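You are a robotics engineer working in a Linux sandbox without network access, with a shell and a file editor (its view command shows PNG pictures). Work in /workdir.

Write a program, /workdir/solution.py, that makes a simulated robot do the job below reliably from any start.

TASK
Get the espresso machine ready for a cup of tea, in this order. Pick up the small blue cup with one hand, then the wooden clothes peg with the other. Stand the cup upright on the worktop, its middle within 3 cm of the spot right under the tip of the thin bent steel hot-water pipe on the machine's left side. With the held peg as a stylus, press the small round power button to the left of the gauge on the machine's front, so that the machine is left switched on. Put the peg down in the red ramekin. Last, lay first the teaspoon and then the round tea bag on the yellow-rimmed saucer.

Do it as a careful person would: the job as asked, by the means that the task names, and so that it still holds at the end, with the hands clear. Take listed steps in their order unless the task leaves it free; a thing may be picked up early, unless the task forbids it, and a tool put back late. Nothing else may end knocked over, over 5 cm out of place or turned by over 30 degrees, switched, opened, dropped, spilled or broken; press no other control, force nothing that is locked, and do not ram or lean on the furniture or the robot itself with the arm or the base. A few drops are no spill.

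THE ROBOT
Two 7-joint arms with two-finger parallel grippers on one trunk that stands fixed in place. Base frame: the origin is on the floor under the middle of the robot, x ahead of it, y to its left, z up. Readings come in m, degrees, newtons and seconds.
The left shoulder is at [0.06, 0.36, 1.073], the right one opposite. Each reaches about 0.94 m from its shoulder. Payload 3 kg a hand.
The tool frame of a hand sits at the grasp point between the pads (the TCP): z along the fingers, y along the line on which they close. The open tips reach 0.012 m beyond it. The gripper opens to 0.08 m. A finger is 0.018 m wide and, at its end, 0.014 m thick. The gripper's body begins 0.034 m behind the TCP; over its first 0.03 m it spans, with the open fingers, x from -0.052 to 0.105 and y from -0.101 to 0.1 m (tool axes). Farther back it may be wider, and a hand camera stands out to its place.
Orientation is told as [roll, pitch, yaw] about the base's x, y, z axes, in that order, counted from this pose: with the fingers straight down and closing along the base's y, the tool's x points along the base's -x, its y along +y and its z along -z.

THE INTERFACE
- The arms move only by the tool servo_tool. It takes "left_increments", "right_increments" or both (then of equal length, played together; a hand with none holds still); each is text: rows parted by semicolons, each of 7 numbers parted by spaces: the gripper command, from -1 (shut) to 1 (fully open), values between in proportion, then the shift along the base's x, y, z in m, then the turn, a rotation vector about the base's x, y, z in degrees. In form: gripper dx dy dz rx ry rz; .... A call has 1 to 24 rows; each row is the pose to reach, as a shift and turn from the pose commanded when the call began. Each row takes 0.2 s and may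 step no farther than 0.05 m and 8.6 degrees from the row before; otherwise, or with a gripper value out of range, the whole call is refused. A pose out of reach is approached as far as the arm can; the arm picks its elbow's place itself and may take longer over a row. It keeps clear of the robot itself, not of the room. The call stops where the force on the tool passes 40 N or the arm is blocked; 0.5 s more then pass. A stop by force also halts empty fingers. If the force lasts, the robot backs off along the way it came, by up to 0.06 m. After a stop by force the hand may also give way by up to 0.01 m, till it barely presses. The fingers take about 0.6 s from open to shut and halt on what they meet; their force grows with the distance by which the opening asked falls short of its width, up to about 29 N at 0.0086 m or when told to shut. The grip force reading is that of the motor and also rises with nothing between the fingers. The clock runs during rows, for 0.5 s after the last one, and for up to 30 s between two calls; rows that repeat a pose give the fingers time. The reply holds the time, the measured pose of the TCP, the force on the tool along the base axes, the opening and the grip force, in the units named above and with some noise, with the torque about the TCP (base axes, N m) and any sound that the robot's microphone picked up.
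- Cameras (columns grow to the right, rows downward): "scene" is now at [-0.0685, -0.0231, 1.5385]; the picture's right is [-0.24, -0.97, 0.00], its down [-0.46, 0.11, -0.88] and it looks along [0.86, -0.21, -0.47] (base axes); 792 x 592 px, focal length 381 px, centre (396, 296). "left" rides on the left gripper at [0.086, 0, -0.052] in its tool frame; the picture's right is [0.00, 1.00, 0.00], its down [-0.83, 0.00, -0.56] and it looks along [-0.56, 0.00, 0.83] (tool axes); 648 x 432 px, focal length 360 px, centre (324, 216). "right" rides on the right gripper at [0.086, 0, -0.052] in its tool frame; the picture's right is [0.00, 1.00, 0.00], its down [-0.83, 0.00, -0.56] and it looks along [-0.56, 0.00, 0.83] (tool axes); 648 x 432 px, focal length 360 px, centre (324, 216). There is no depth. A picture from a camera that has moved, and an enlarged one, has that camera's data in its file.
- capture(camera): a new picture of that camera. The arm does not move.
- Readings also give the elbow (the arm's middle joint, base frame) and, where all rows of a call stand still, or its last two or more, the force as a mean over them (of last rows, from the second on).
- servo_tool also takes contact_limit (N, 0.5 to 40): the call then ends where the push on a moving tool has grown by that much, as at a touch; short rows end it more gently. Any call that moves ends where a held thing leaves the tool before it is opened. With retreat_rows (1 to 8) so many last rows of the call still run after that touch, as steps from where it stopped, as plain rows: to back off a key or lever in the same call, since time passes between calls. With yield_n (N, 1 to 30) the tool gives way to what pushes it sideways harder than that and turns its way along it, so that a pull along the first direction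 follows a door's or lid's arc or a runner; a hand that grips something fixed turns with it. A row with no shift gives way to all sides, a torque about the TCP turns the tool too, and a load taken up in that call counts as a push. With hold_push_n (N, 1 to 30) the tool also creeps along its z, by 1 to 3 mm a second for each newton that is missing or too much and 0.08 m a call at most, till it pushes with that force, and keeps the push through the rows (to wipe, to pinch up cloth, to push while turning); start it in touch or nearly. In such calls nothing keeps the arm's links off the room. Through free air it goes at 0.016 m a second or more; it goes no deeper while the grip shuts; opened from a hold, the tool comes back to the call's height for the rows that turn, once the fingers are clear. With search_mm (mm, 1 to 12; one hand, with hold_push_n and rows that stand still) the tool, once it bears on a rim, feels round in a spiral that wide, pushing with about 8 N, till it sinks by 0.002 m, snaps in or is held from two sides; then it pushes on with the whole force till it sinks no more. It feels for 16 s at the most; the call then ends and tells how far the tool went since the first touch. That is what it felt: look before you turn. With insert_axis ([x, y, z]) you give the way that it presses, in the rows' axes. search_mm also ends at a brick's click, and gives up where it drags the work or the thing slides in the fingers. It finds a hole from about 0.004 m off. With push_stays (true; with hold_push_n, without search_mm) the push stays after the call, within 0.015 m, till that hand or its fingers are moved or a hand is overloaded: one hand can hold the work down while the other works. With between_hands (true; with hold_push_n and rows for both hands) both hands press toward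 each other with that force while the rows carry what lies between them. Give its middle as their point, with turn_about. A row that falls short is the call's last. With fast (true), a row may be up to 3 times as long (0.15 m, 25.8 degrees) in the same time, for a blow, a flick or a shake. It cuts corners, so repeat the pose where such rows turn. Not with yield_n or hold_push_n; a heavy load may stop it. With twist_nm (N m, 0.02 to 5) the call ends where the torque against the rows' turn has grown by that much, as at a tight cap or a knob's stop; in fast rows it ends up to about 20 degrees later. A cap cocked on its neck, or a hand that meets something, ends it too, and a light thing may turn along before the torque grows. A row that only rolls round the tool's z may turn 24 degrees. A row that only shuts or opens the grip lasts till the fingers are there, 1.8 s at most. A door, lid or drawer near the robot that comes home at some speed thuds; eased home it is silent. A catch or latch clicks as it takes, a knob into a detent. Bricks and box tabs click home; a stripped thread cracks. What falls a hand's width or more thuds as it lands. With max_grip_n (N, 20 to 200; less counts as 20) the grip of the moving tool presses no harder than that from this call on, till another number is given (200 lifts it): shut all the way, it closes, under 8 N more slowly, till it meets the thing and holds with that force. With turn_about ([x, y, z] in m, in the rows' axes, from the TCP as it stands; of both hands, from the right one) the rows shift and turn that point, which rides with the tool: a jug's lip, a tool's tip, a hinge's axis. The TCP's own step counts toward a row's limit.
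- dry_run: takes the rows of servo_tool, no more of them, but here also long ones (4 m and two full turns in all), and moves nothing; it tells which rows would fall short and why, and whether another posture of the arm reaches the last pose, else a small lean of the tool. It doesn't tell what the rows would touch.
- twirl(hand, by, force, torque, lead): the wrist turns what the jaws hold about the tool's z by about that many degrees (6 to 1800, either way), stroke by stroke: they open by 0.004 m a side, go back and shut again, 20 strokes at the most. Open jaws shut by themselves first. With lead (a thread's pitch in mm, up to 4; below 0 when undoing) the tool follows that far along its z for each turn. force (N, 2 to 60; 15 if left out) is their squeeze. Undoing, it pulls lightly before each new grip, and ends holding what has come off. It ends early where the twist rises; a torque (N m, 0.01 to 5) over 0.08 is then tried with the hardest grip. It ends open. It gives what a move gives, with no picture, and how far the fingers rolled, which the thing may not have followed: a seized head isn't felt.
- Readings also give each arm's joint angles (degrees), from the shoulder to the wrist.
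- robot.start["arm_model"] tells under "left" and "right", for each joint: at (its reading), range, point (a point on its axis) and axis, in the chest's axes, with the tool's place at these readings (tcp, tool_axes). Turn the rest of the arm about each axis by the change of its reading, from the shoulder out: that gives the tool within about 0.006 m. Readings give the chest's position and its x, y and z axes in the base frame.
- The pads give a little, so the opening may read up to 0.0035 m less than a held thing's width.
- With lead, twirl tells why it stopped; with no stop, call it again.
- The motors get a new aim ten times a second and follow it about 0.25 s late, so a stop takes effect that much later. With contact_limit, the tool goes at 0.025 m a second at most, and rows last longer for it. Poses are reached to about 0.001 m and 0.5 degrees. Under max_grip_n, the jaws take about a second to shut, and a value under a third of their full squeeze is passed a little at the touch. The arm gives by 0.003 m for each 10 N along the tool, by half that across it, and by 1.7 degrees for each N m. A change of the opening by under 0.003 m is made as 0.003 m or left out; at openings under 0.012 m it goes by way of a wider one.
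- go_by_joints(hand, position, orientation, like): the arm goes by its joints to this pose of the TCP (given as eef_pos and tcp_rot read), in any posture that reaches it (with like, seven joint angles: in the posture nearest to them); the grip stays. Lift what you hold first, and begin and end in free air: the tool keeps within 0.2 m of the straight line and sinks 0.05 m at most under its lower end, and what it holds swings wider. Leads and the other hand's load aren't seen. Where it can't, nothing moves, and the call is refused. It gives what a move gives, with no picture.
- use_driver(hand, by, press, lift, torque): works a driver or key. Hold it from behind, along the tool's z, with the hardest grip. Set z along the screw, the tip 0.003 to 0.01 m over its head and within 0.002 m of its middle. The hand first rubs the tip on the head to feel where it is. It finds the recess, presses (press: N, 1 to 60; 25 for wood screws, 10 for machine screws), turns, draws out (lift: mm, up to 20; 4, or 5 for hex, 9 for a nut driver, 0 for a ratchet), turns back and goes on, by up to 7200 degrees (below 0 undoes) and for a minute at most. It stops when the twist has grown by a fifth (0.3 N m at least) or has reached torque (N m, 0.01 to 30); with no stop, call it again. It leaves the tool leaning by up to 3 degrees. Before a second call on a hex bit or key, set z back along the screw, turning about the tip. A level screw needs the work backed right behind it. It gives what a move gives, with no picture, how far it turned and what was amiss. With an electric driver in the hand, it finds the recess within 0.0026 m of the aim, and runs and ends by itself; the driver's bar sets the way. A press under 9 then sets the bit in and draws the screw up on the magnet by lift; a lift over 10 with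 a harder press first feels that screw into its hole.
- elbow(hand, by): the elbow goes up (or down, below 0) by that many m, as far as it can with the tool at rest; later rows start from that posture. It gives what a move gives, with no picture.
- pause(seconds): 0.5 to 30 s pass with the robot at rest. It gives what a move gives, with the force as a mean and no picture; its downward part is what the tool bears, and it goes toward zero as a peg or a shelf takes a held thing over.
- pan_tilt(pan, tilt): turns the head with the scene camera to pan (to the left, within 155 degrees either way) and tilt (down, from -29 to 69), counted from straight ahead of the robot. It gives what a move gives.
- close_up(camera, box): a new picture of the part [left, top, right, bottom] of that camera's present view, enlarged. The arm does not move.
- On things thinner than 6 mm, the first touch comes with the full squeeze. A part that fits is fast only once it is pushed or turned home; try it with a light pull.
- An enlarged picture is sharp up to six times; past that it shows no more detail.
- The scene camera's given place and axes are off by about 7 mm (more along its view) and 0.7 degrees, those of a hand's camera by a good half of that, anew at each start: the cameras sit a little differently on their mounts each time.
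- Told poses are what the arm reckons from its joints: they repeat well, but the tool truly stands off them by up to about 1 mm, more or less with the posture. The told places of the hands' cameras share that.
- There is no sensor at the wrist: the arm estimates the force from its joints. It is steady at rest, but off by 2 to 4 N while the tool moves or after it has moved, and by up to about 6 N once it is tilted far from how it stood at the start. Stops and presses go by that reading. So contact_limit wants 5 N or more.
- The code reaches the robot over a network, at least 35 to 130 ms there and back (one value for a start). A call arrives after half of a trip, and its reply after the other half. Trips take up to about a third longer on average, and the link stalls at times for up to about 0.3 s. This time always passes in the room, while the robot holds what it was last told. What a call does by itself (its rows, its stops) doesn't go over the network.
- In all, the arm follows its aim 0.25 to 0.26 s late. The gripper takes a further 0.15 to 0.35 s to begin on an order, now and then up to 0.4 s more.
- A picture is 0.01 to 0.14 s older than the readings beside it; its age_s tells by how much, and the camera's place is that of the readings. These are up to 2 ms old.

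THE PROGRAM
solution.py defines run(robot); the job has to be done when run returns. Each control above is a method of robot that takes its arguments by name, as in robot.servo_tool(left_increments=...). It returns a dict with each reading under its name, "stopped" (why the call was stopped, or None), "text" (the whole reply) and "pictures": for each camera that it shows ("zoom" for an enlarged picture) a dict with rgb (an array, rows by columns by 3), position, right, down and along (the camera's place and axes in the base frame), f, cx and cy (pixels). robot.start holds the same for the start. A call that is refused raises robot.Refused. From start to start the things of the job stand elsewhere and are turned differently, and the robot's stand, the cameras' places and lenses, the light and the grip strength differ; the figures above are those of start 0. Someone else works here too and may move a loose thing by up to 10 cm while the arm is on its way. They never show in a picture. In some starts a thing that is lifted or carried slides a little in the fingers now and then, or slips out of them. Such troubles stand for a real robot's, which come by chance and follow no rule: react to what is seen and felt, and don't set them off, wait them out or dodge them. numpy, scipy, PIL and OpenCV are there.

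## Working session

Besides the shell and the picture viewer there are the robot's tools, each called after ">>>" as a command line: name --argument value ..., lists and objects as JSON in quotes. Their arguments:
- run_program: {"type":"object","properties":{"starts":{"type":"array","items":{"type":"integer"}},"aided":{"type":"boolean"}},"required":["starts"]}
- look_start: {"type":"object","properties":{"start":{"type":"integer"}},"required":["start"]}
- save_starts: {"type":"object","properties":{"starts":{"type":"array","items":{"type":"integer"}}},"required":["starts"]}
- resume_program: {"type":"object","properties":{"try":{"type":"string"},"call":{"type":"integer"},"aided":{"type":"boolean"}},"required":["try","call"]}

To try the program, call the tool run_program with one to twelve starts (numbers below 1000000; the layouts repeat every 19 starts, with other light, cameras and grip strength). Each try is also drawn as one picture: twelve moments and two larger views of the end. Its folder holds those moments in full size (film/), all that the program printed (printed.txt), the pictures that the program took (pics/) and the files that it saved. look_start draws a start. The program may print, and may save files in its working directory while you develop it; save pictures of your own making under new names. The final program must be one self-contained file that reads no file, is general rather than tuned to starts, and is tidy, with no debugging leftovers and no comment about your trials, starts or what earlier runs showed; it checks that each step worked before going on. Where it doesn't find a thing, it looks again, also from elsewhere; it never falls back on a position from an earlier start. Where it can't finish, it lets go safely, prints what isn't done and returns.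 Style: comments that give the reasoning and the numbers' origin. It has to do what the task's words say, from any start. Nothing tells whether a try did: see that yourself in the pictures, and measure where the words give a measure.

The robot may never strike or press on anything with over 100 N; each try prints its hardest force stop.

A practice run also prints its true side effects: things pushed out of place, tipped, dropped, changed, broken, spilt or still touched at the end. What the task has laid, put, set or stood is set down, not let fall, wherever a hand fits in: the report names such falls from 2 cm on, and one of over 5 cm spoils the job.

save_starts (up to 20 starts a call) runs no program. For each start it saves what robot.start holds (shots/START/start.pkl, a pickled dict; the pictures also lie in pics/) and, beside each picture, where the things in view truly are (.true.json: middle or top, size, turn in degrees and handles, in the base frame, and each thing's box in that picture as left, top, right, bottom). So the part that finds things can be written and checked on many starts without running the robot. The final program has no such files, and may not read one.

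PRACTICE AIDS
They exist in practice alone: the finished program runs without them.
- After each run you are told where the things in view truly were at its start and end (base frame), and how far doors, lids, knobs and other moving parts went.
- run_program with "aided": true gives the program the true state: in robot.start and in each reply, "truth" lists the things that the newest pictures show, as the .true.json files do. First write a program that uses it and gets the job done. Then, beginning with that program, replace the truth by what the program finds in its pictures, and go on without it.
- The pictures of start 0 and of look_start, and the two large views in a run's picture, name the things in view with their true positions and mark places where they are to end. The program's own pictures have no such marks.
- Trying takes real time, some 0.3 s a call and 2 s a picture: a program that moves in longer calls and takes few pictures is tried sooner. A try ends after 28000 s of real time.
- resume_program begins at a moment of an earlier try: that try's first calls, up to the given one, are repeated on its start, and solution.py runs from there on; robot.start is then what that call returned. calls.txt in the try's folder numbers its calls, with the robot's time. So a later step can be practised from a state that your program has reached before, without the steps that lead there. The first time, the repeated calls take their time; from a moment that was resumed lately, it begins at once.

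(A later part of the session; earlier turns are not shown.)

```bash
            readings = self.rig.readings
            print("   press", round(depth + 0.004, 3), round((rest - readings["left_ft_force"]) @ inward, 1), readings.get("heard"))
            if "click" in str(readings.get("heard")) or (rest - readings["left_ft_force"]) @ inward > 27:
                break

    def deliver(self, arm, name, motion, look):
        """Takes a thing to its holder, unless it is seen there already."""
        if arm.load != name and name not in self.room.things.keys() - self.room.stowed and self.rests(name):
            return
        self.locate(RESTS[name].holder)
        self.take(arm, name, motion)
        self.put(arm, motion, look)
        self.room.stowed.add(name)
        if arm is self.left:
            self.park(arm)
        if not self.rests(name):
            raise Setback(f"the {name} is not seen in its place")

    def put_peg_away(self):
        left = self.left

        def look(plan):
            self.watch(plan, self.room.things["ramekin"][0] + 0.06 * UP, (0.5, 1.4), ANY_WAY)
            picture = self.view(self.right)
            left.hold = peg_hold(picture, left.pose, left.hold)
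            self.confirm(picture, "ramekin")
        self.deliver(left, "peg", stow_peg, look)

    def lay(self, name, motion):
        def look(plan):
            picture = self.view(self.right)
            self.confirm(picture, "saucer")
        self.deliver(self.right, name, motion, look)

    def let_go(self):
        """Sets down whatever is still held, and takes the hands away."""
        for arm in self.arms:
            if arm.load:
                self.put(arm, set_aside(arm.load), beyond=0.003)
        for arm in self.arms[::-1]:
            self.park(arm)

    def attempt(self, step):
        """Repeats a step till it works. A grip with which it keeps failing is given up for a new one."""
        for self.setbacks in range(TRIES):
            try:
                if self.setbacks == TRIES // 2 and self.room:
                    self.let_go()
                step()
                return True
            except Setback as setback:
                print(f"Setback: {setback}.")
        return False

    def run(self):
        placings = [("put the peg in the ramekin", self.put_peg_away),
                    ("lay the teaspoon on the saucer", lambda: self.lay("spoon", lay_spoon)),
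                    ("lay the tea bag on the saucer", lambda: self.lay("tea bag", lay_bag))]
        standing = ("stand the cup under the pipe", self.place_cup)
        steps = [("find the machine", self.look_round), ("pick up the cup", self.take_cup),
                 ("pick up the peg", self.take_peg), standing, ("switch the machine on", self.switch_on), *placings]
        # Things may have been moved meanwhile. Gone through again, a step only looks, unless it is undone.
        steps += [placings[1], placings[0], standing]
        while steps and self.attempt(steps[0][1]):
            print("DONE", steps[0][0], self.rig.readings["time_s"])
            steps.pop(0)
        undone = list(dict.fromkeys(words for words, _ in steps))
        if self.room and not self.attempt(self.let_go):
            undone.append("take the hands clear")
        print("Not done: " + "; ".join(undone) + "." if undone else "All done.")


def run(robot):
    Job(robot).run()
E
rm src/p7_job.py; python3 - <<'E'
s=open('/workdir/src/p6_room.py').read()
s=s.replace('''        self.things = {}

''','''        self.things, self.last_seen = {}, {}
        self.stowed = set()       # the things that were put in or on their holders

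    def note(self, name, pose):
        """A holder that was moved takes along what lies in it."""
        for other in self.stowed & self.things.keys():
            if RESTS[other].holder == name:
                place, axes = self.things[other]
                self.things[other] = place + pose[0] - self.last_seen[name], axes
        self.things[name], self.last_seen[name] = pose, pose[0]

''')
open('/workdir/src/p6_room.py','w').write(s)
s=open('/workdir/src/p5_plan.py').read()
s=s.replace('''        self.chain, self.blocks, self.spheres = chain, blocks, spheres
''','''        self.chain, self.blocks, self.spheres = chain, blocks, spheres
        self.apart = 0.015      # extra between the arms, or the robot's own guard would bend their way
''').replace('''        """The arms keep 0.015 m more apart, or the robot's own guard would bend their way."""
''','').replace(".min(1) - 0.015",".min(1) - self.apart")
open('/workdir/src/p5_plan.py','w').write(s)
s=open('/workdir/src/p2_picture.py').read()
s=s.replace("def pad_corners(picture, p, R):","def pad_corners(picture, corners):").replace("picture.project(p + PAD_CORNERS @ R.T)","picture.project(corners)")
open('/workdir/src/p2_picture.py','w').write(s)
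s=open('/workdir/dev/lib.py').read()
s=s.replace("px,ql=pad_corners(Picture(d['pictures'][h]),p,R); M[h]=mount_error(d['pictures'][h],p+PAD_CORNERS@R.T,px,MOUNT_ERROR)","c=p+PAD_CORNERS@R.T; px,ql=pad_corners(Picture(d['pictures'][h],np.zeros(6)),c); M[h]=calibrate((d['pictures'][h],c,px))[0]")
open('/workdir/dev/lib.py','w').write(s)
E
cat > dev/t22.py <<'E'
# start pictures: the real Eyes on all saved starts
from lib import *
class Rb:
    class Refused(Exception): pass
    def __init__(s,n): s.start=startof(n)
class E2(Eyes):
    def find(self,p,name,*a):
        r=super().find(p,name,*a); self.sc[name]=self.score; return r
for s in map(int,sys.argv[1:]):
    t=time.time(); e=E2(Rb(s)); e.sc={}; e.see_room(); r=e.room; off=offset(s); r.machine=true_machine(s); T=truth(s)
    seen=e.glance(e.first_pictures[1]); line=f"{s:2d} {(1000*(np.array([r.front,r.wall,r.hob])-off[[0,1,1]]-[0.495,0.23,-0.318])).round()} {[len(p[1]) for p in e.pads.values()]}"
    for n in LOOKS:
        tp=true_pose(n,T[NAMES[n]])
        if n not in seen: line+=f' |{n[:3]} {e.sc[n]:.2f} MISSING'; continue
        p=r.things[n]; dy=np.degrees(wrap(bearing(p[1][:,0])-bearing(tp[1][:,0])))
        if n=='peg': dy=(dy+90)%180-90
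        line+=f" |{n[:3]} {e.sc[n]:.2f} {1000*np.linalg.norm((p[0]-tp[0])[:2]):.0f}"+(f" {dy:.0f}" if n in('peg','spoon','cup') else '')
    print(line,'%.1fs'%(time.time()-t),flush=True)
E
cd dev; (OMP_NUM_THREADS=1 python3 t22.py $(seq 0 19) > /tmp/a.txt 2>&1 &  OMP_NUM_THREADS=1 python3 t22.py $(seq 20 38) > /tmp/b.txt 2>&1; wait; cat /tmp/a.txt /tmp/b.txt)
```

```text
 0 [ 5.  0. -1.] [2, 2] |sau 0.99 7 |ram 0.84 8 |cup 0.81 5 0 |spo 0.96 7 -2 |peg 0.95 7 0 |tea 1.00 6 2.1s
 1 [ 8. -2. -2.] [2, 2] |sau 0.99 2 |ram 0.87 3 |cup 0.85 2 0 |spo 0.87 4 0 |peg 0.92 3 -1 |tea 1.00 2 2.0s
 2 [-4.  1.  1.] [2, 2] |sau 0.98 3 |ram 0.76 2 |cup 0.87 1 0 |spo 0.96 1 -1 |peg 0.88 3 -0 |tea 0.99 2 2.0s
 3 [ 5. -5. -1.] [2, 2] |sau 0.99 2 |ram 0.82 2 |cup 0.86 1 4 |spo 0.95 1 4 |peg 0.86 2 1 |tea 0.99 1 2.0s
 4 [-6. -1. -1.] [2, 2] |sau 0.94 5 |ram 0.79 3 |cup 0.80 8 0 |spo 0.98 13 -0 |peg 0.88 7 0 |tea 0.99 6 1.9s
 5 [-12.  -5.   3.] [2, 2] |sau 0.98 8 |ram 0.85 7 |cup 0.82 7 0 |spo 0.92 5 -1 |peg 0.87 6 0 |tea 0.99 5 1.9s
 6 [-8.  0.  5.] [2, 2] |sau 0.98 7 |ram 0.79 7 |cup 0.82 6 0 |spo 0.98 6 0 |peg 0.89 6 -0 |tea 0.99 5 1.8s
 7 [ 7. -3.  4.] [2, 2] |sau 0.99 3 |ram 0.90 3 |cup 0.86 4 0 |spo 0.98 5 -3 |peg 0.88 5 0 |tea 1.00 3 2.1s
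 8 [ 1. -2.  1.] [2, 2] |sau 0.99 3 |ram 0.82 2 |cup 0.87 4 0 |spo 0.98 5 -2 |peg 0.90 4 0 |tea 1.00 3 2.2s
 9 [-6.  1.  1.] [2, 2] |sau 0.99 4 |ram 0.87 3 |cup 0.80 2 0 |spo 0.98 2 -0 |peg 0.87 4 -0 |tea 1.00 3 2.4s
10 [-1.  2. -2.] [2, 2] |sau 0.98 1 |ram 0.82 1 |cup 0.81 2 0 |spo 0.93 4 -2 |peg 0.82 2 1 |tea 0.99 1 2.3s
11 [ 7. -5. -3.] [2, 2] |sau 0.98 2 |ram 0.86 2 |cup 0.83 3 0 |spo 0.89 6 -0 |peg 0.90 4 -1 |tea 1.00 2 2.2s
12 [ 1. -0. -3.] [2, 2] |sau 0.99 3 |ram 0.82 3 |cup 0.84 5 0 |spo 0.97 7 -3 |peg 0.91 6 -0 |tea 1.00 4 2.2s
13 [-5. -2. -5.] [2, 2] |sau 0.97 4 |ram 0.84 6 |cup 0.82 4 -4 |spo 0.88 7 -0 |peg 0.90 7 -0 |tea 1.00 4 1.9s
14 [-9. -1. -3.] [2, 2] |sau 0.97 2 |ram 0.91 4 |cup 0.84 3 0 |spo 0.97 2 -2 |peg 0.91 4 -1 |tea 1.00 2 2.0s
15 [-9. -3.  2.] [2, 2] |sau 0.97 5 |ram 0.83 6 |cup 0.87 3 0 |spo 0.94 4 3 |peg 0.89 4 0 |tea 0.98 4 2.3s
16 [ 6.  1. -2.] [2, 2] |sau 0.99 2 |ram 0.84 4 |cup 0.82 2 0 |spo 0.98 2 -0 |peg 0.88 3 -0 |tea 1.00 2 2.3s
17 [12.  0. -1.] [2, 2] |sau 0.99 1 |ram 0.85 1 |cup 0.73 2 -4 |spo 0.95 4 1 |peg 0.86 1 0 |tea 1.00 1 2.2s
18 [10. -0. -2.] [2, 2] |sau 0.99 3 |ram 0.81 3 |cup 0.88 5 0 |spo 0.98 5 -2 |peg 0.94 4 0 |tea 1.00 4 2.1s
19 [-3.  1. -1.] [2, 2] |sau 0.99 0 |ram 0.84 3 |cup 0.84 1 0 |spo 0.97 1 -2 |peg 0.93 1 -0 |tea 1.00 1 2.0s
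20 [-5.  1.  1.] [2, 2] |sau 0.99 3 |ram 0.88 3 |cup 0.86 2 0 |spo 0.86 2 -0 |peg 0.92 2 0 |tea 1.00 3 2.2s
21 [-1.  0.  0.] [2, 2] |sau 0.99 1 |ram 0.82 3 |cup 0.89 3 0 |spo 0.98 4 -1 |peg 0.92 1 0 |tea 1.00 1 2.1s
22 [-5.  1. -2.] [2, 2] |sau 0.99 5 |ram 0.83 6 |cup 0.91 5 0 |spo 0.97 5 3 |peg 0.90 7 -0 |tea 1.00 4 2.0s
23 [-11.  -0.   4.] [2, 2] |sau 0.98 8 |ram 0.84 9 |cup 0.84 7 0 |spo 0.98 6 -0 |peg 0.87 8 -0 |tea 1.00 6 2.1s
24 [-7.  1. -2.] [2, 2] |sau 0.99 4 |ram 0.82 4 |cup 0.83 3 0 |spo 0.96 2 -1 |peg 0.85 3 -0 |tea 1.00 2 1.9s
25 [6. 1. 1.] [2, 2] |sau 0.99 2 |ram 0.89 1 |cup 0.85 2 0 |spo 0.98 3 1 |peg 0.94 3 0 |tea 1.00 1 1.9s
26 [11.  1. -1.] [2, 2] |sau 0.99 3 |ram 0.83 5 |cup 0.79 2 -4 |spo 0.90 1 -3 |peg 0.85 4 1 |tea 0.99 2 1.7s
27 [-8.  1.  0.] [2, 2] |sau 0.99 3 |ram 0.88 1 |cup 0.91 0 0 |spo 0.99 2 -3 |peg 0.88 1 -0 |tea 1.00 1 2.3s
28 [ 5.  0. -1.] [2, 2] |sau 0.99 2 |ram 0.86 2 |cup 0.80 1 0 |spo 0.99 1 -0 |peg 0.89 2 -1 |tea 1.00 1 2.2s
29 [ 1. -3.  1.] [2, 2] |sau 0.98 3 |ram 0.80 3 |cup 0.84 7 0 |spo 0.95 8 -1 |peg 0.85 7 1 |tea 0.99 5 2.2s
30 [-7. -2.  1.] [2, 2] |sau 0.98 4 |ram 0.80 5 |cup 0.81 2 0 |spo 0.85 2 -0 |peg 0.88 2 0 |tea 0.99 2 2.2s
31 [-3. -0. -5.] [2, 2] |sau 0.99 5 |ram 0.82 7 |cup 0.83 5 0 |spo 0.93 4 -4 |peg 0.86 7 1 |tea 0.99 5 2.2s
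32 [6. 0. 0.] [2, 2] |sau 0.97 2 |ram 0.89 2 |cup 0.88 2 0 |spo 0.88 4 -0 |peg 0.90 1 -1 |tea 1.00 1 2.3s
33 [-3.  4.  1.] [2, 2] |sau 0.93 3 |ram 0.87 1 |cup 0.84 1 -4 |spo 0.98 2 -1 |peg 0.90 1 -1 |tea 1.00 1 1.9s
34 [5. 2. 0.] [2, 2] |sau 0.99 1 |ram 0.89 2 |cup 0.89 1 0 |spo 0.98 2 1 |peg 0.92 2 0 |tea 1.00 0 1.8s
35 [ 9.  0. -2.] [2, 2] |sau 0.99 3 |ram 0.80 4 |cup 0.82 1 -4 |spo 0.98 3 0 |peg 0.90 2 0 |tea 0.99 2 2.1s
36 [5. 0. 3.] [2, 2] |sau 0.99 3 |ram 0.85 3 |cup 0.75 3 0 |spo 0.98 2 1 |peg 0.91 3 -0 |tea 1.00 3 2.2s
37 [ 6. -0. -1.] [2, 2] |sau 0.99 1 |ram 0.83 3 |cup 0.87 0 0 |spo 0.95 1 -2 |peg 0.93 2 0 |tea 1.00 1 2.2s
38 [11.  2.  2.] [2, 2] |sau 0.97 1 |ram 0.76 2 |cup 0.83 2 0 |spo 0.90 3 -1 |peg 0.93 1 0 |tea 0.99 1 2.2s
```

```bash
cd /workdir; ls; ls src dev runs; wc -l src/*.py; cat dev/build.sh; cat src/p0_head.py src/p1_geometry.py src/p2_picture.py
```

```text
dev
pics
runs
shots
solution.py
src
start0
dev:
an1.py
an2.py
an3.py
base.py
build.sh
fake.py
feas.py
feas2.py
geo.py
kin.py
lib.py
m1.png
m2.png
m3.png
mont.py
sn.py
snaps.py
stub.py
summ.py
t1.py
t10.py
t11.py
t12.py
t13.py
t14.py
t15.py
t16.py
t17.py
t18.py
t19.py
t2.py
t20.py
t21.py
t22.py
t3.py
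t4.py
t5.py
t6.py
t7.py
t8.py
t9.py

runs:
002_start0
003_start0
004_start0
005_start6
007_start0
008_start16
008_start17
008_start2
008_start22
008_start28
008_start4

src:
p0_head.py
p1_geometry.py
p2_picture.py
p3_find.py
p4_arm.py
p5_plan.py
p6_room.py
p7_hands.py
p8_eyes.py
p9_job.py
   58 src/p0_head.py
  219 src/p1_geometry.py
  103 src/p2_picture.py
  227 src/p3_find.py
  111 src/p4_arm.py
  184 src/p5_plan.py
  235 src/p6_room.py
  140 src/p7_hands.py
  158 src/p8_eyes.py
  209 src/p9_job.py
 1644 total
#!/bin/sh
cd /workdir; python3 - "$@" <<'P'
import glob,sys
s='\n\n'.join(open(f).read() for f in sorted(glob.glob('src/p*.py')))
for f in sys.argv[1:]: s+=open(f).read()
open('solution.py','w').write(s)
P
"""Get the espresso machine ready for a cup of tea.

The right hand takes the cup, the spoon and the tea bag, the left hand the peg. Everything is
found with the hand cameras, and looked at again from close by just before it is touched. The
things stand at the end of the arms' reach, in a corner beside a tall cabinet, so every grasp,
view and way is searched for with a model of the arms and of what was seen.
"""
from collections import namedtuple

import cv2
import numpy as np
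from scipy import ndimage, optimize
from scipy.sparse.csgraph import dijkstra
from scipy.spatial import cKDTree
from scipy.spatial.transform import Rotation

# Lengths are in m. The sizes of the things were measured in pictures of them.
WORKTOP = 0.92
WALL_UNITS = 1.62                     # underside of the cupboards over the worktop
CUP_RADIUS, CUP_HEIGHT, CUP_HANDLE = 0.029, 0.058, 0.064   # the handle's end, from the axis
RAMEKIN_RADIUS, RAMEKIN_HEIGHT = 0.042, 0.045
RAMEKIN_FLOOR, RAMEKIN_FLOOR_RADIUS = 0.006, 0.031
SAUCER_RADIUS, SAUCER_HEIGHT = 0.07, 0.019
SAUCER_FLOOR, SAUCER_FLOOR_RADIUS = 0.006, 0.04
PEG_HALF, PEG_RADIUS = 0.051, 0.0065
SPOON_HALF = 0.07
BAG_RADIUS = 0.023

# The machine's frame: the origin lies midway between the faces of its two buttons, x runs to the
# right along its front, y into it and z up.
PANEL_HEIGHT = WORKTOP + 0.283
BUTTON = np.array([-0.045, 0.0, 0.0])
GAUGE = np.array([0.0, 0.002, 0.005])
LAMP = np.array([-0.045, 0.005, 0.02])
PIPE_TIP = np.array([-0.135, 0.042, -0.16])
MACHINE_PARTS = {                     # boxes as x, y and z ranges
    "panel": [(-0.08, 0.08, 0.005, 0.25, -0.045, 0.045)],
    "machine": [(-0.082, 0.082, 0.003, 0.3, -0.3, -0.239),       # drip tray
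                (-0.082, 0.082, 0.12, 0.3, -0.3, 0.0),           # column
                (-0.05, 0.05, 0.015, 0.12, -0.138, -0.04),       # brew group
                (-0.016, 0.03, -0.078, 0.02, -0.13, -0.066),     # its handle and lever
                (-0.107, -0.07, 0.065, 0.103, -0.018, 0.018),    # dial
                (-0.141, -0.129, 0.036, 0.048, -0.165, -0.093),  # pipe
                (-0.135, -0.07, 0.036, 0.05, -0.103, -0.043)],
}

# Tool frame: the hand camera's nominal place and axes, and the corners of the open fingers' pads.
CAMERA_AT = np.array([0.086, 0.0, -0.052])
CAMERA_AXES = np.array([[0.0, -0.827, -0.562], [1.0, 0.0, 0.0], [0.0, -0.562, 0.827]])
PAD_CORNERS = np.array([[0.009, -0.0495, -0.0042], [0.009, 0.0495, -0.0042]])
MOUNT_ERROR = np.array([0.0022, 0.0022, 0.005, 0.005, 0.005, 0.005])   # its usual size, m and rad
FULL_OPENING = 0.08


class Setback(Exception):
    """Something went wrong that another try may mend."""


# ---------------------------------------------------------------- geometry

UP = np.array([0.0, 0.0, 1.0])
HOME = np.diag([-1.0, 1.0, -1.0])    # tool axes at roll = pitch = yaw = 0


def column(values):
    return np.asarray(values)[..., None]


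def sign(values):
    return np.where(values < 0, -1.0, 1.0)


def unit(v):
    return v / np.linalg.norm(v, axis=-1, keepdims=True)


def heading(angle):
    """Level unit vector(s) at this angle (rad) from the base's x."""
    angle = np.asarray(angle, float)
    return np.stack([np.cos(angle), np.sin(angle), 0 * angle], -1)


def bearing(v):
    return np.arctan2(v[..., 1], v[..., 0])


def ring(radius, z, count):
    return radius * heading(np.arange(count) * 2 * np.pi / count) + z * UP


def wrap(angle):
    return (angle + np.pi) % (2 * np.pi) - np.pi


def turn(axis, angle):
    """Rotation matrices about unit axes; both may be stacks."""
    return Rotation.from_rotvec(np.asarray(axis, float) * np.asarray(angle)[..., None]).as_matrix()


def apply(R, v):
    return np.einsum("...ij,...j->...i", R, v)


def inverse(R):
    return np.swapaxes(R, -1, -2)


def tool_axes(z, y):
    """Tool orientation with the fingers along z that close as nearly along y as can be."""
    z, y = np.broadcast_arrays(unit(z), y)
    x = unit(np.cross(y, z))
    return np.stack([x, np.cross(z, x), z], -1)


def placed(pose, points):
    """Points given in a frame (origin, axes), or in a stack of frames, in the frame's parent."""
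    origin, axes = pose
    return origin[..., None, :] + points @ inverse(axes)


def compose(outer, inner):
    return outer[0] + apply(outer[1], inner[0]), outer[1] @ inner[1]


def undo(pose):
    return -apply(inverse(pose[1]), pose[0]), inverse(pose[1])


def level_pose(place, yaw):
    return np.asarray(place, float), turn(UP, yaw)


def between(start, end, step=0.025):
    """Poses along the straight way from start to end (stacks alike), the last one included."""
    spin = Rotation.from_matrix(end[1] @ inverse(start[1])).as_rotvec()
    length = max(np.linalg.norm(end[0] - start[0], axis=-1).max(), 0.2 * np.linalg.norm(spin, axis=-1).max())
    count = int(length / step) + 1
    return [(start[0] + (end[0] - start[0]) * k / count, turn(spin, k / count) @ start[1])
            for k in range(1, count + 1)]


def balls(*rows):
    """Spheres as rows of x, y, z, radius, from (centre, radius) pairs."""
    return np.array([[*centre, radius] for centre, radius in rows], float).reshape(-1, 4)


def block(centre, half, yaw=0.0, round_by=0.0):
    """An upright box, widened all round by round_by; with no width it is a cylinder."""
    return [*centre, *half, yaw, round_by]


def post(place, radius, top):
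    return block([place[0], place[1], top - 0.5], [0, 0, 0.5], 0.0, radius)


def distance(blocks, points):
    """Distance of each point to the nearest block, below 0 inside."""
    x, y, z = np.moveaxis(points.astype(np.float32), -1, 0)
    nearest = np.full(x.shape, 9.0, np.float32)
    for cx, cy, cz, hx, hy, hz, yaw, round_by in np.asarray(blocks, np.float32).reshape(-1, 8):
        c, s = np.cos(yaw), np.sin(yaw)
        u = np.abs(c * (x - cx) + s * (y - cy)) - hx
        v = np.abs(c * (y - cy) - s * (x - cx)) - hy
        nearest = np.minimum(nearest, corner(corner(u, v) - round_by, np.abs(z - cz) - hz))
    return nearest


def corner(a, b):
    """Signed distance to the quadrant a, b <= 0."""
    return np.sqrt(np.maximum(a, 0) ** 2 + np.maximum(b, 0) ** 2) + np.minimum(np.maximum(a, b), 0)


class Chain:
    """Kinematics and outline of one arm, from the robot's own arm model. Works on stacks of postures."""

    def __init__(self, start, side):
        model = start["arm_model"][side]
        chest = np.array(start["chest position"])
        self.rest = np.radians(model["at"])
        # Narrower than the joints' ranges: the elbow stays up, is stretched at 27 degrees, and the
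        # hand doesn't fold back on the arm.
        low, high = np.array(model["range"]).T
        self.low = np.radians(np.maximum(low, [-120, -88, -360, 27, -360, -360, -360]))
        self.high = np.radians(np.minimum(high, [120, 88, 360, 156, 360, 160, 360]))
        self.points = np.array(model["point"]) + chest
        self.axes = unit(np.array(model["axis"]))
        self.tcp = np.array(model["tcp"]) + chest
        self.tool = Rotation.from_matrix(np.array(model["tool_axes"]).T).as_matrix()
        self.shoulder = self.points[0]
        self.mirror = 1.0 if side == "right" else -1.0
        self.cross = np.array([np.cross(np.eye(3), axis) for axis in self.axes])
        self.shells = self._shells()

    def _shells(self):
        """Spheres round each link, measured in pictures of the arm. The links' spheres are
        0.01 m too large, because the arm settles a few degrees off a planned posture."""
        shoulder, elbow, wrist, flange = self.points[[0, 3, 4, 6]]
        _, _, upper, hinge, fore, inward, z = self.axes * self.mirror
        offset = flange - 0.107 * z - wrist
        links = {
            2: balls(*[(shoulder + upper * d, 0.075) for d in (0.08, 0.16, 0.24)],
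                     *[(elbow + hinge * d, 0.075) for d in (-0.05, 0.05)]),
            4: balls(*[(wrist - fore * back + inward * out, r) for back, out, r in (
                (0.31, 0, 0.072), (0.25, 0, 0.07), (0.2, 0.025, 0.066), (0.15, 0.065, 0.053),
                (0.1, 0.085, 0.05), (0.05, 0.088, 0.054), (0, 0.08, 0.066))]),
            5: balls((wrist + inward * 0.01, 0.067), (wrist + offset / 2, 0.06),
                     *[(wrist + offset + z * d, 0.058) for d in (-0.04, 0.0, 0.04)]),
        }
        hand = balls(
            *[((x, y, -0.045), 0.013) for x in (-0.01, 0.01) for y in np.linspace(-0.09, 0.09, 8)],
            *[((0, y, z), 0.026) for z in (-0.063, -0.093) for y in np.linspace(-0.08, 0.08, 5)],
            ((-0.04, 0, -0.055), 0.02), ((-0.04, 0, -0.072), 0.02),             # box on the back
            ((0.09, 0, -0.066), 0.024), ((0.055, 0, -0.085), 0.014),            # camera and stalk
            ((0, 0, -0.135), 0.05), ((0, 0.07 * self.mirror, -0.118), 0.022),   # flange and cable
            ((-0.046, -0.046 * self.mirror, -0.133), 0.035))                    # guiding grip
        hand[:, :3] = self.tcp + hand[:, :3] @ self.tool.T
        return {**links, 6: hand}

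    def frames(self, q):
        """How each link has turned and shifted from the rest posture."""
        R, t, frames = np.eye(3), np.zeros(3), []
        for j in range(7):
            a, K = (q[..., j] - self.rest[j])[..., None, None], self.cross[j]
            T = np.eye(3) + np.sin(a) * K + (1 - np.cos(a)) * (K @ K)
            t = t + apply(R, self.points[j] - T @ self.points[j])
            R = R @ T
            frames.append((R, t))
        return frames

    def pose(self, q):
        R, t = self.frames(q)[-1]
        return R @ self.tcp + t, R @ self.tool

    def solve(self, p, R, q, rounds):
        """Least joint motion from q toward the poses, as the robot's own servo picks it.
        Returns the postures and their miss in m, with 1 rad counted as 0.3 m."""
        for done in range(rounds + 1):
            frames = self.frames(q)
            at = frames[-1][0] @ self.tcp + frames[-1][1]
            rest = Rotation.from_matrix(R @ inverse(frames[-1][0] @ self.tool)).as_rotvec()
            miss = np.concatenate([p - at, 0.3 * rest], -1)
            if done == rounds:
                return q, np.linalg.norm(miss, axis=-1)
            axes = np.stack([T @ a for (T, _), a in zip(frames, self.axes)], 1)
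            arms = at[:, None] - np.stack([T @ c + t for (T, t), c in zip(frames, self.points)], 1)
            Jt = np.concatenate([np.cross(axes, arms), 0.3 * axes], -1)
            step = (Jt @ np.linalg.solve(inverse(Jt) @ Jt + 2e-5 * np.eye(6), miss[..., None]))[..., 0]
            step /= np.maximum(1, np.abs(step).max(-1, keepdims=True) / 0.4)
            q = np.clip(q + step, self.low, self.high)

    def freedom(self, q):
        """Angle left to the nearest joint limit."""
        return np.minimum(q - self.low, self.high - q).min(-1)

    def outline(self, q, extra):
        """Centres and radii of the arm's spheres; the extra ones (tool frame) come last."""
        frames = self.frames(q)
        parts = [(j, shell[:, :3]) for j, shell in self.shells.items()]
        parts.append((6, self.tcp + extra[..., :3] @ self.tool.T))
        centres = [c @ inverse(frames[j][0]) + frames[j][1][:, None] for j, c in parts]
        radii = [s[:, 3] for s in (*self.shells.values(), extra.reshape(-1, *extra.shape[-2:])[0])]
        return np.concatenate(centres, 1), np.concatenate(radii)

    def guesses(self, p, rng):
        """Random postures, elbow up, that point the arm toward the places p."""
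        n = len(p)
        q = rng.uniform(self.low, self.high, (n, 7))
        q[:, 1:4] = rng.uniform([-0.5, -1.6, 0.8], [0.8, 1.6, 2.0], (n, 3))
        q[:, 0] = self.mirror * bearing(p - self.shoulder) - 0.6 * q[:, 2]
        q[:, 5] = rng.uniform(0, 1.6, n)
        return q


def fingers(opening):
    """Spheres round the fingers in the tool frame; the two at the tips come last."""
    return balls(*[((0, side * (opening / 2 + out), z), r)
                   for out, z, r in ((0.017, -0.022, 0.012), (0.007, 0.002, 0.0115)) for side in (-1, 1)])
# ---------------------------------------------------------------- pictures

class Picture:
    """A picture with its camera, corrected by the mount error (shift and turn in camera axes).
    The parts of it that lie behind the spheres in hidden are left out of every match."""

    def __init__(self, shot, mount, hidden=()):
        self.shot, self.hidden, self.cache = shot, hidden, {}
        self.rgb, self.f, self.middle = shot["rgb"], shot["f"], np.array([shot["cx"], shot["cy"]])
        self.correct(mount)

    def correct(self, mount):
        told = np.stack([self.shot["right"], self.shot["down"], self.shot["along"]], -1)
        self.position = np.asarray(self.shot["position"]) + told @ mount[:3]
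        self.axes = told @ turn(mount[3:], 1.0)

    def project(self, points):
        local = (points - self.position) @ self.axes
        return self.middle + self.f * local[..., :2] / np.maximum(local[..., 2:], 1e-3)

    def sight(self, places):
        """Unit vectors from places toward the camera."""
        return unit(self.position - places)

    def layers(self, blur):
        """Logarithms of red, green, blue and of the grain, so that their differences don't depend
        on light and colour cast. 12 grey levels are added to keep the noise of dark parts down."""
        blur = 0.7 * 1.5 ** max(0, round(np.log(blur / 0.7) / np.log(1.5)))
        if blur not in self.cache:
            colours = np.log(cv2.GaussianBlur(np.asarray(self.rgb, np.float32), (0, 0), 0.7) + 12)
            grain = ndimage.gaussian_gradient_magnitude(colours.mean(2), 0.7)
            layers = cv2.GaussianBlur(np.dstack([colours, np.log(grain + 0.02)]), (0, 0), blur)
            covered = np.zeros(layers.shape[:2], np.uint8)
            for *centre, radius in self.hidden:
                if (centre - self.position) @ self.axes[:, 2] > radius + 0.01:
                    rim = placed((np.array(centre), tool_axes(centre - self.position, self.axes[:, 0])), ring(radius, 0, 12))
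                    cv2.fillConvexPoly(covered, np.clip(self.project(rim), -9999, 9999).astype(np.int32), 1)
            layers[covered > 0] = np.nan
            self.cache[blur] = layers
        return self.cache[blur]

    def votes(self, edges, poses, slack):
        """How well each edge shows, from -1 to 1, with the model at each of the poses; nan where it
        is out of sight. The two sides of an edge are compared at the distance slack from it."""
        size = np.linalg.norm(poses[0].mean(0) - self.position) / self.f     # of a pixel there
        slack = max(slack, 1.2 * size)
        layers = self.layers(0.4 * slack / size)
        step = np.minimum(slack, edges[:, 6:7]) * edges[:, 3:6]
        points = np.r_[edges[:, :3] - step, edges[:, :3] + slack * edges[:, 3:6]]
        points = np.c_[points, np.ones(len(points))].T.astype(np.float32)
        camera = np.array([[self.f, 0, self.middle[0] - 0.5], [0, self.f, self.middle[1] - 0.5], [0, 0, 1]]) @ self.axes.T
        views = camera @ np.concatenate([poses[1], (poses[0] - self.position)[..., None]], -1)
        u, v, depth = (views.reshape(-1, 4).astype(np.float32) @ points).reshape(len(views), 3, -1).transpose(1, 0, 2)
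        depth = np.maximum(depth, 1e-3)
        seen = cv2.remap(layers, u / depth, v / depth, cv2.INTER_LINEAR, borderValue=(np.nan,) * 4)
        inside, outside = np.split(seen, 2, 1)
        return np.tanh(np.einsum("mnc,nc->mn", inside - outside, edges[:, 7:].astype(np.float32)))

    def match(self, edges, poses, slack):
        """The mean vote for each pose. Up to a third of the edges may be out of sight at no cost."""
        scores = []
        for first in range(0, len(poses[0]), 2000):
            votes = self.votes(edges, [part[first:first + 2000] for part in poses], slack)
            seen = np.isfinite(votes)
            scores.append(np.where(seen, votes, 0).sum(1) / np.maximum(seen.sum(1), 2 * len(edges) / 3))
        return np.concatenate(scores)


def pad_corners(picture, corners):
    """Where each open finger's dark pad juts into the light finger: a wedge that shows against any
    background. Returns the two pixels and how well they match."""
    grey = np.log(picture.rgb.mean(2, dtype=np.float32) + 8)
    y, x = np.mgrid[-14:15, -14:15]
    maps = []
    for side, guess in zip((1, -1), picture.project(corners)):
        wedge = np.clip(0.85 * side * x - 0.52 * np.abs(y) + 0.5, 0, 1).astype(np.float32)
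        match = np.pad(cv2.matchTemplate(grey, -wedge, cv2.TM_CCOEFF_NORMED), 14)
        match[:, np.abs(np.arange(match.shape[1]) - guess[0]) > 80] = 0
        match[np.abs(np.arange(match.shape[0]) - guess[1]) > 55] = 0
        maps.append(match)
    # The camera hardly rolls on its mount, so both corners lie within a few rows of each other.
    row = sum(ndimage.maximum_filter1d(m.max(1), 9) for m in maps).argmax()
    pixels, quality = [], 1.0
    for match in maps:
        band = match[row - 5:row + 6]
        i, j = np.unravel_index(band.argmax(), band.shape)
        pixels.append([j + 0.5, row - 5 + i + 0.5])
        quality = min(quality, band[i, j])
    return np.array(pixels), quality


def calibrate(pads, panels=(), machine=(0, 0, 0)):
    """The likeliest mount error, given its usual size, and the machine's x, y and yaw. pads is a
    shot, the pads' corners and their pixels; panels are shots with the pixels of the two buttons.
    The pads are near and the buttons far, which tells the camera's shift from its turn."""

    def miss(values):
        mount, (x, y, yaw) = values[:6] * MOUNT_ERROR, values[6:]
        buttons = placed(level_pose([x, y, PANEL_HEIGHT], yaw), np.array([BUTTON, -BUTTON]))
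        return np.concatenate([values[:6], (Picture(pads[0], mount).project(pads[1]) - pads[2]).ravel() / 1.5,
                               *[(Picture(shot, mount).project(buttons) - pixels).ravel() / 0.5 for shot, pixels in panels]])
    values = optimize.least_squares(miss, np.r_[np.zeros(6), machine]).x
    return values[:6] * MOUNT_ERROR, level_pose([*values[6:8], PANEL_HEIGHT], values[8])
```

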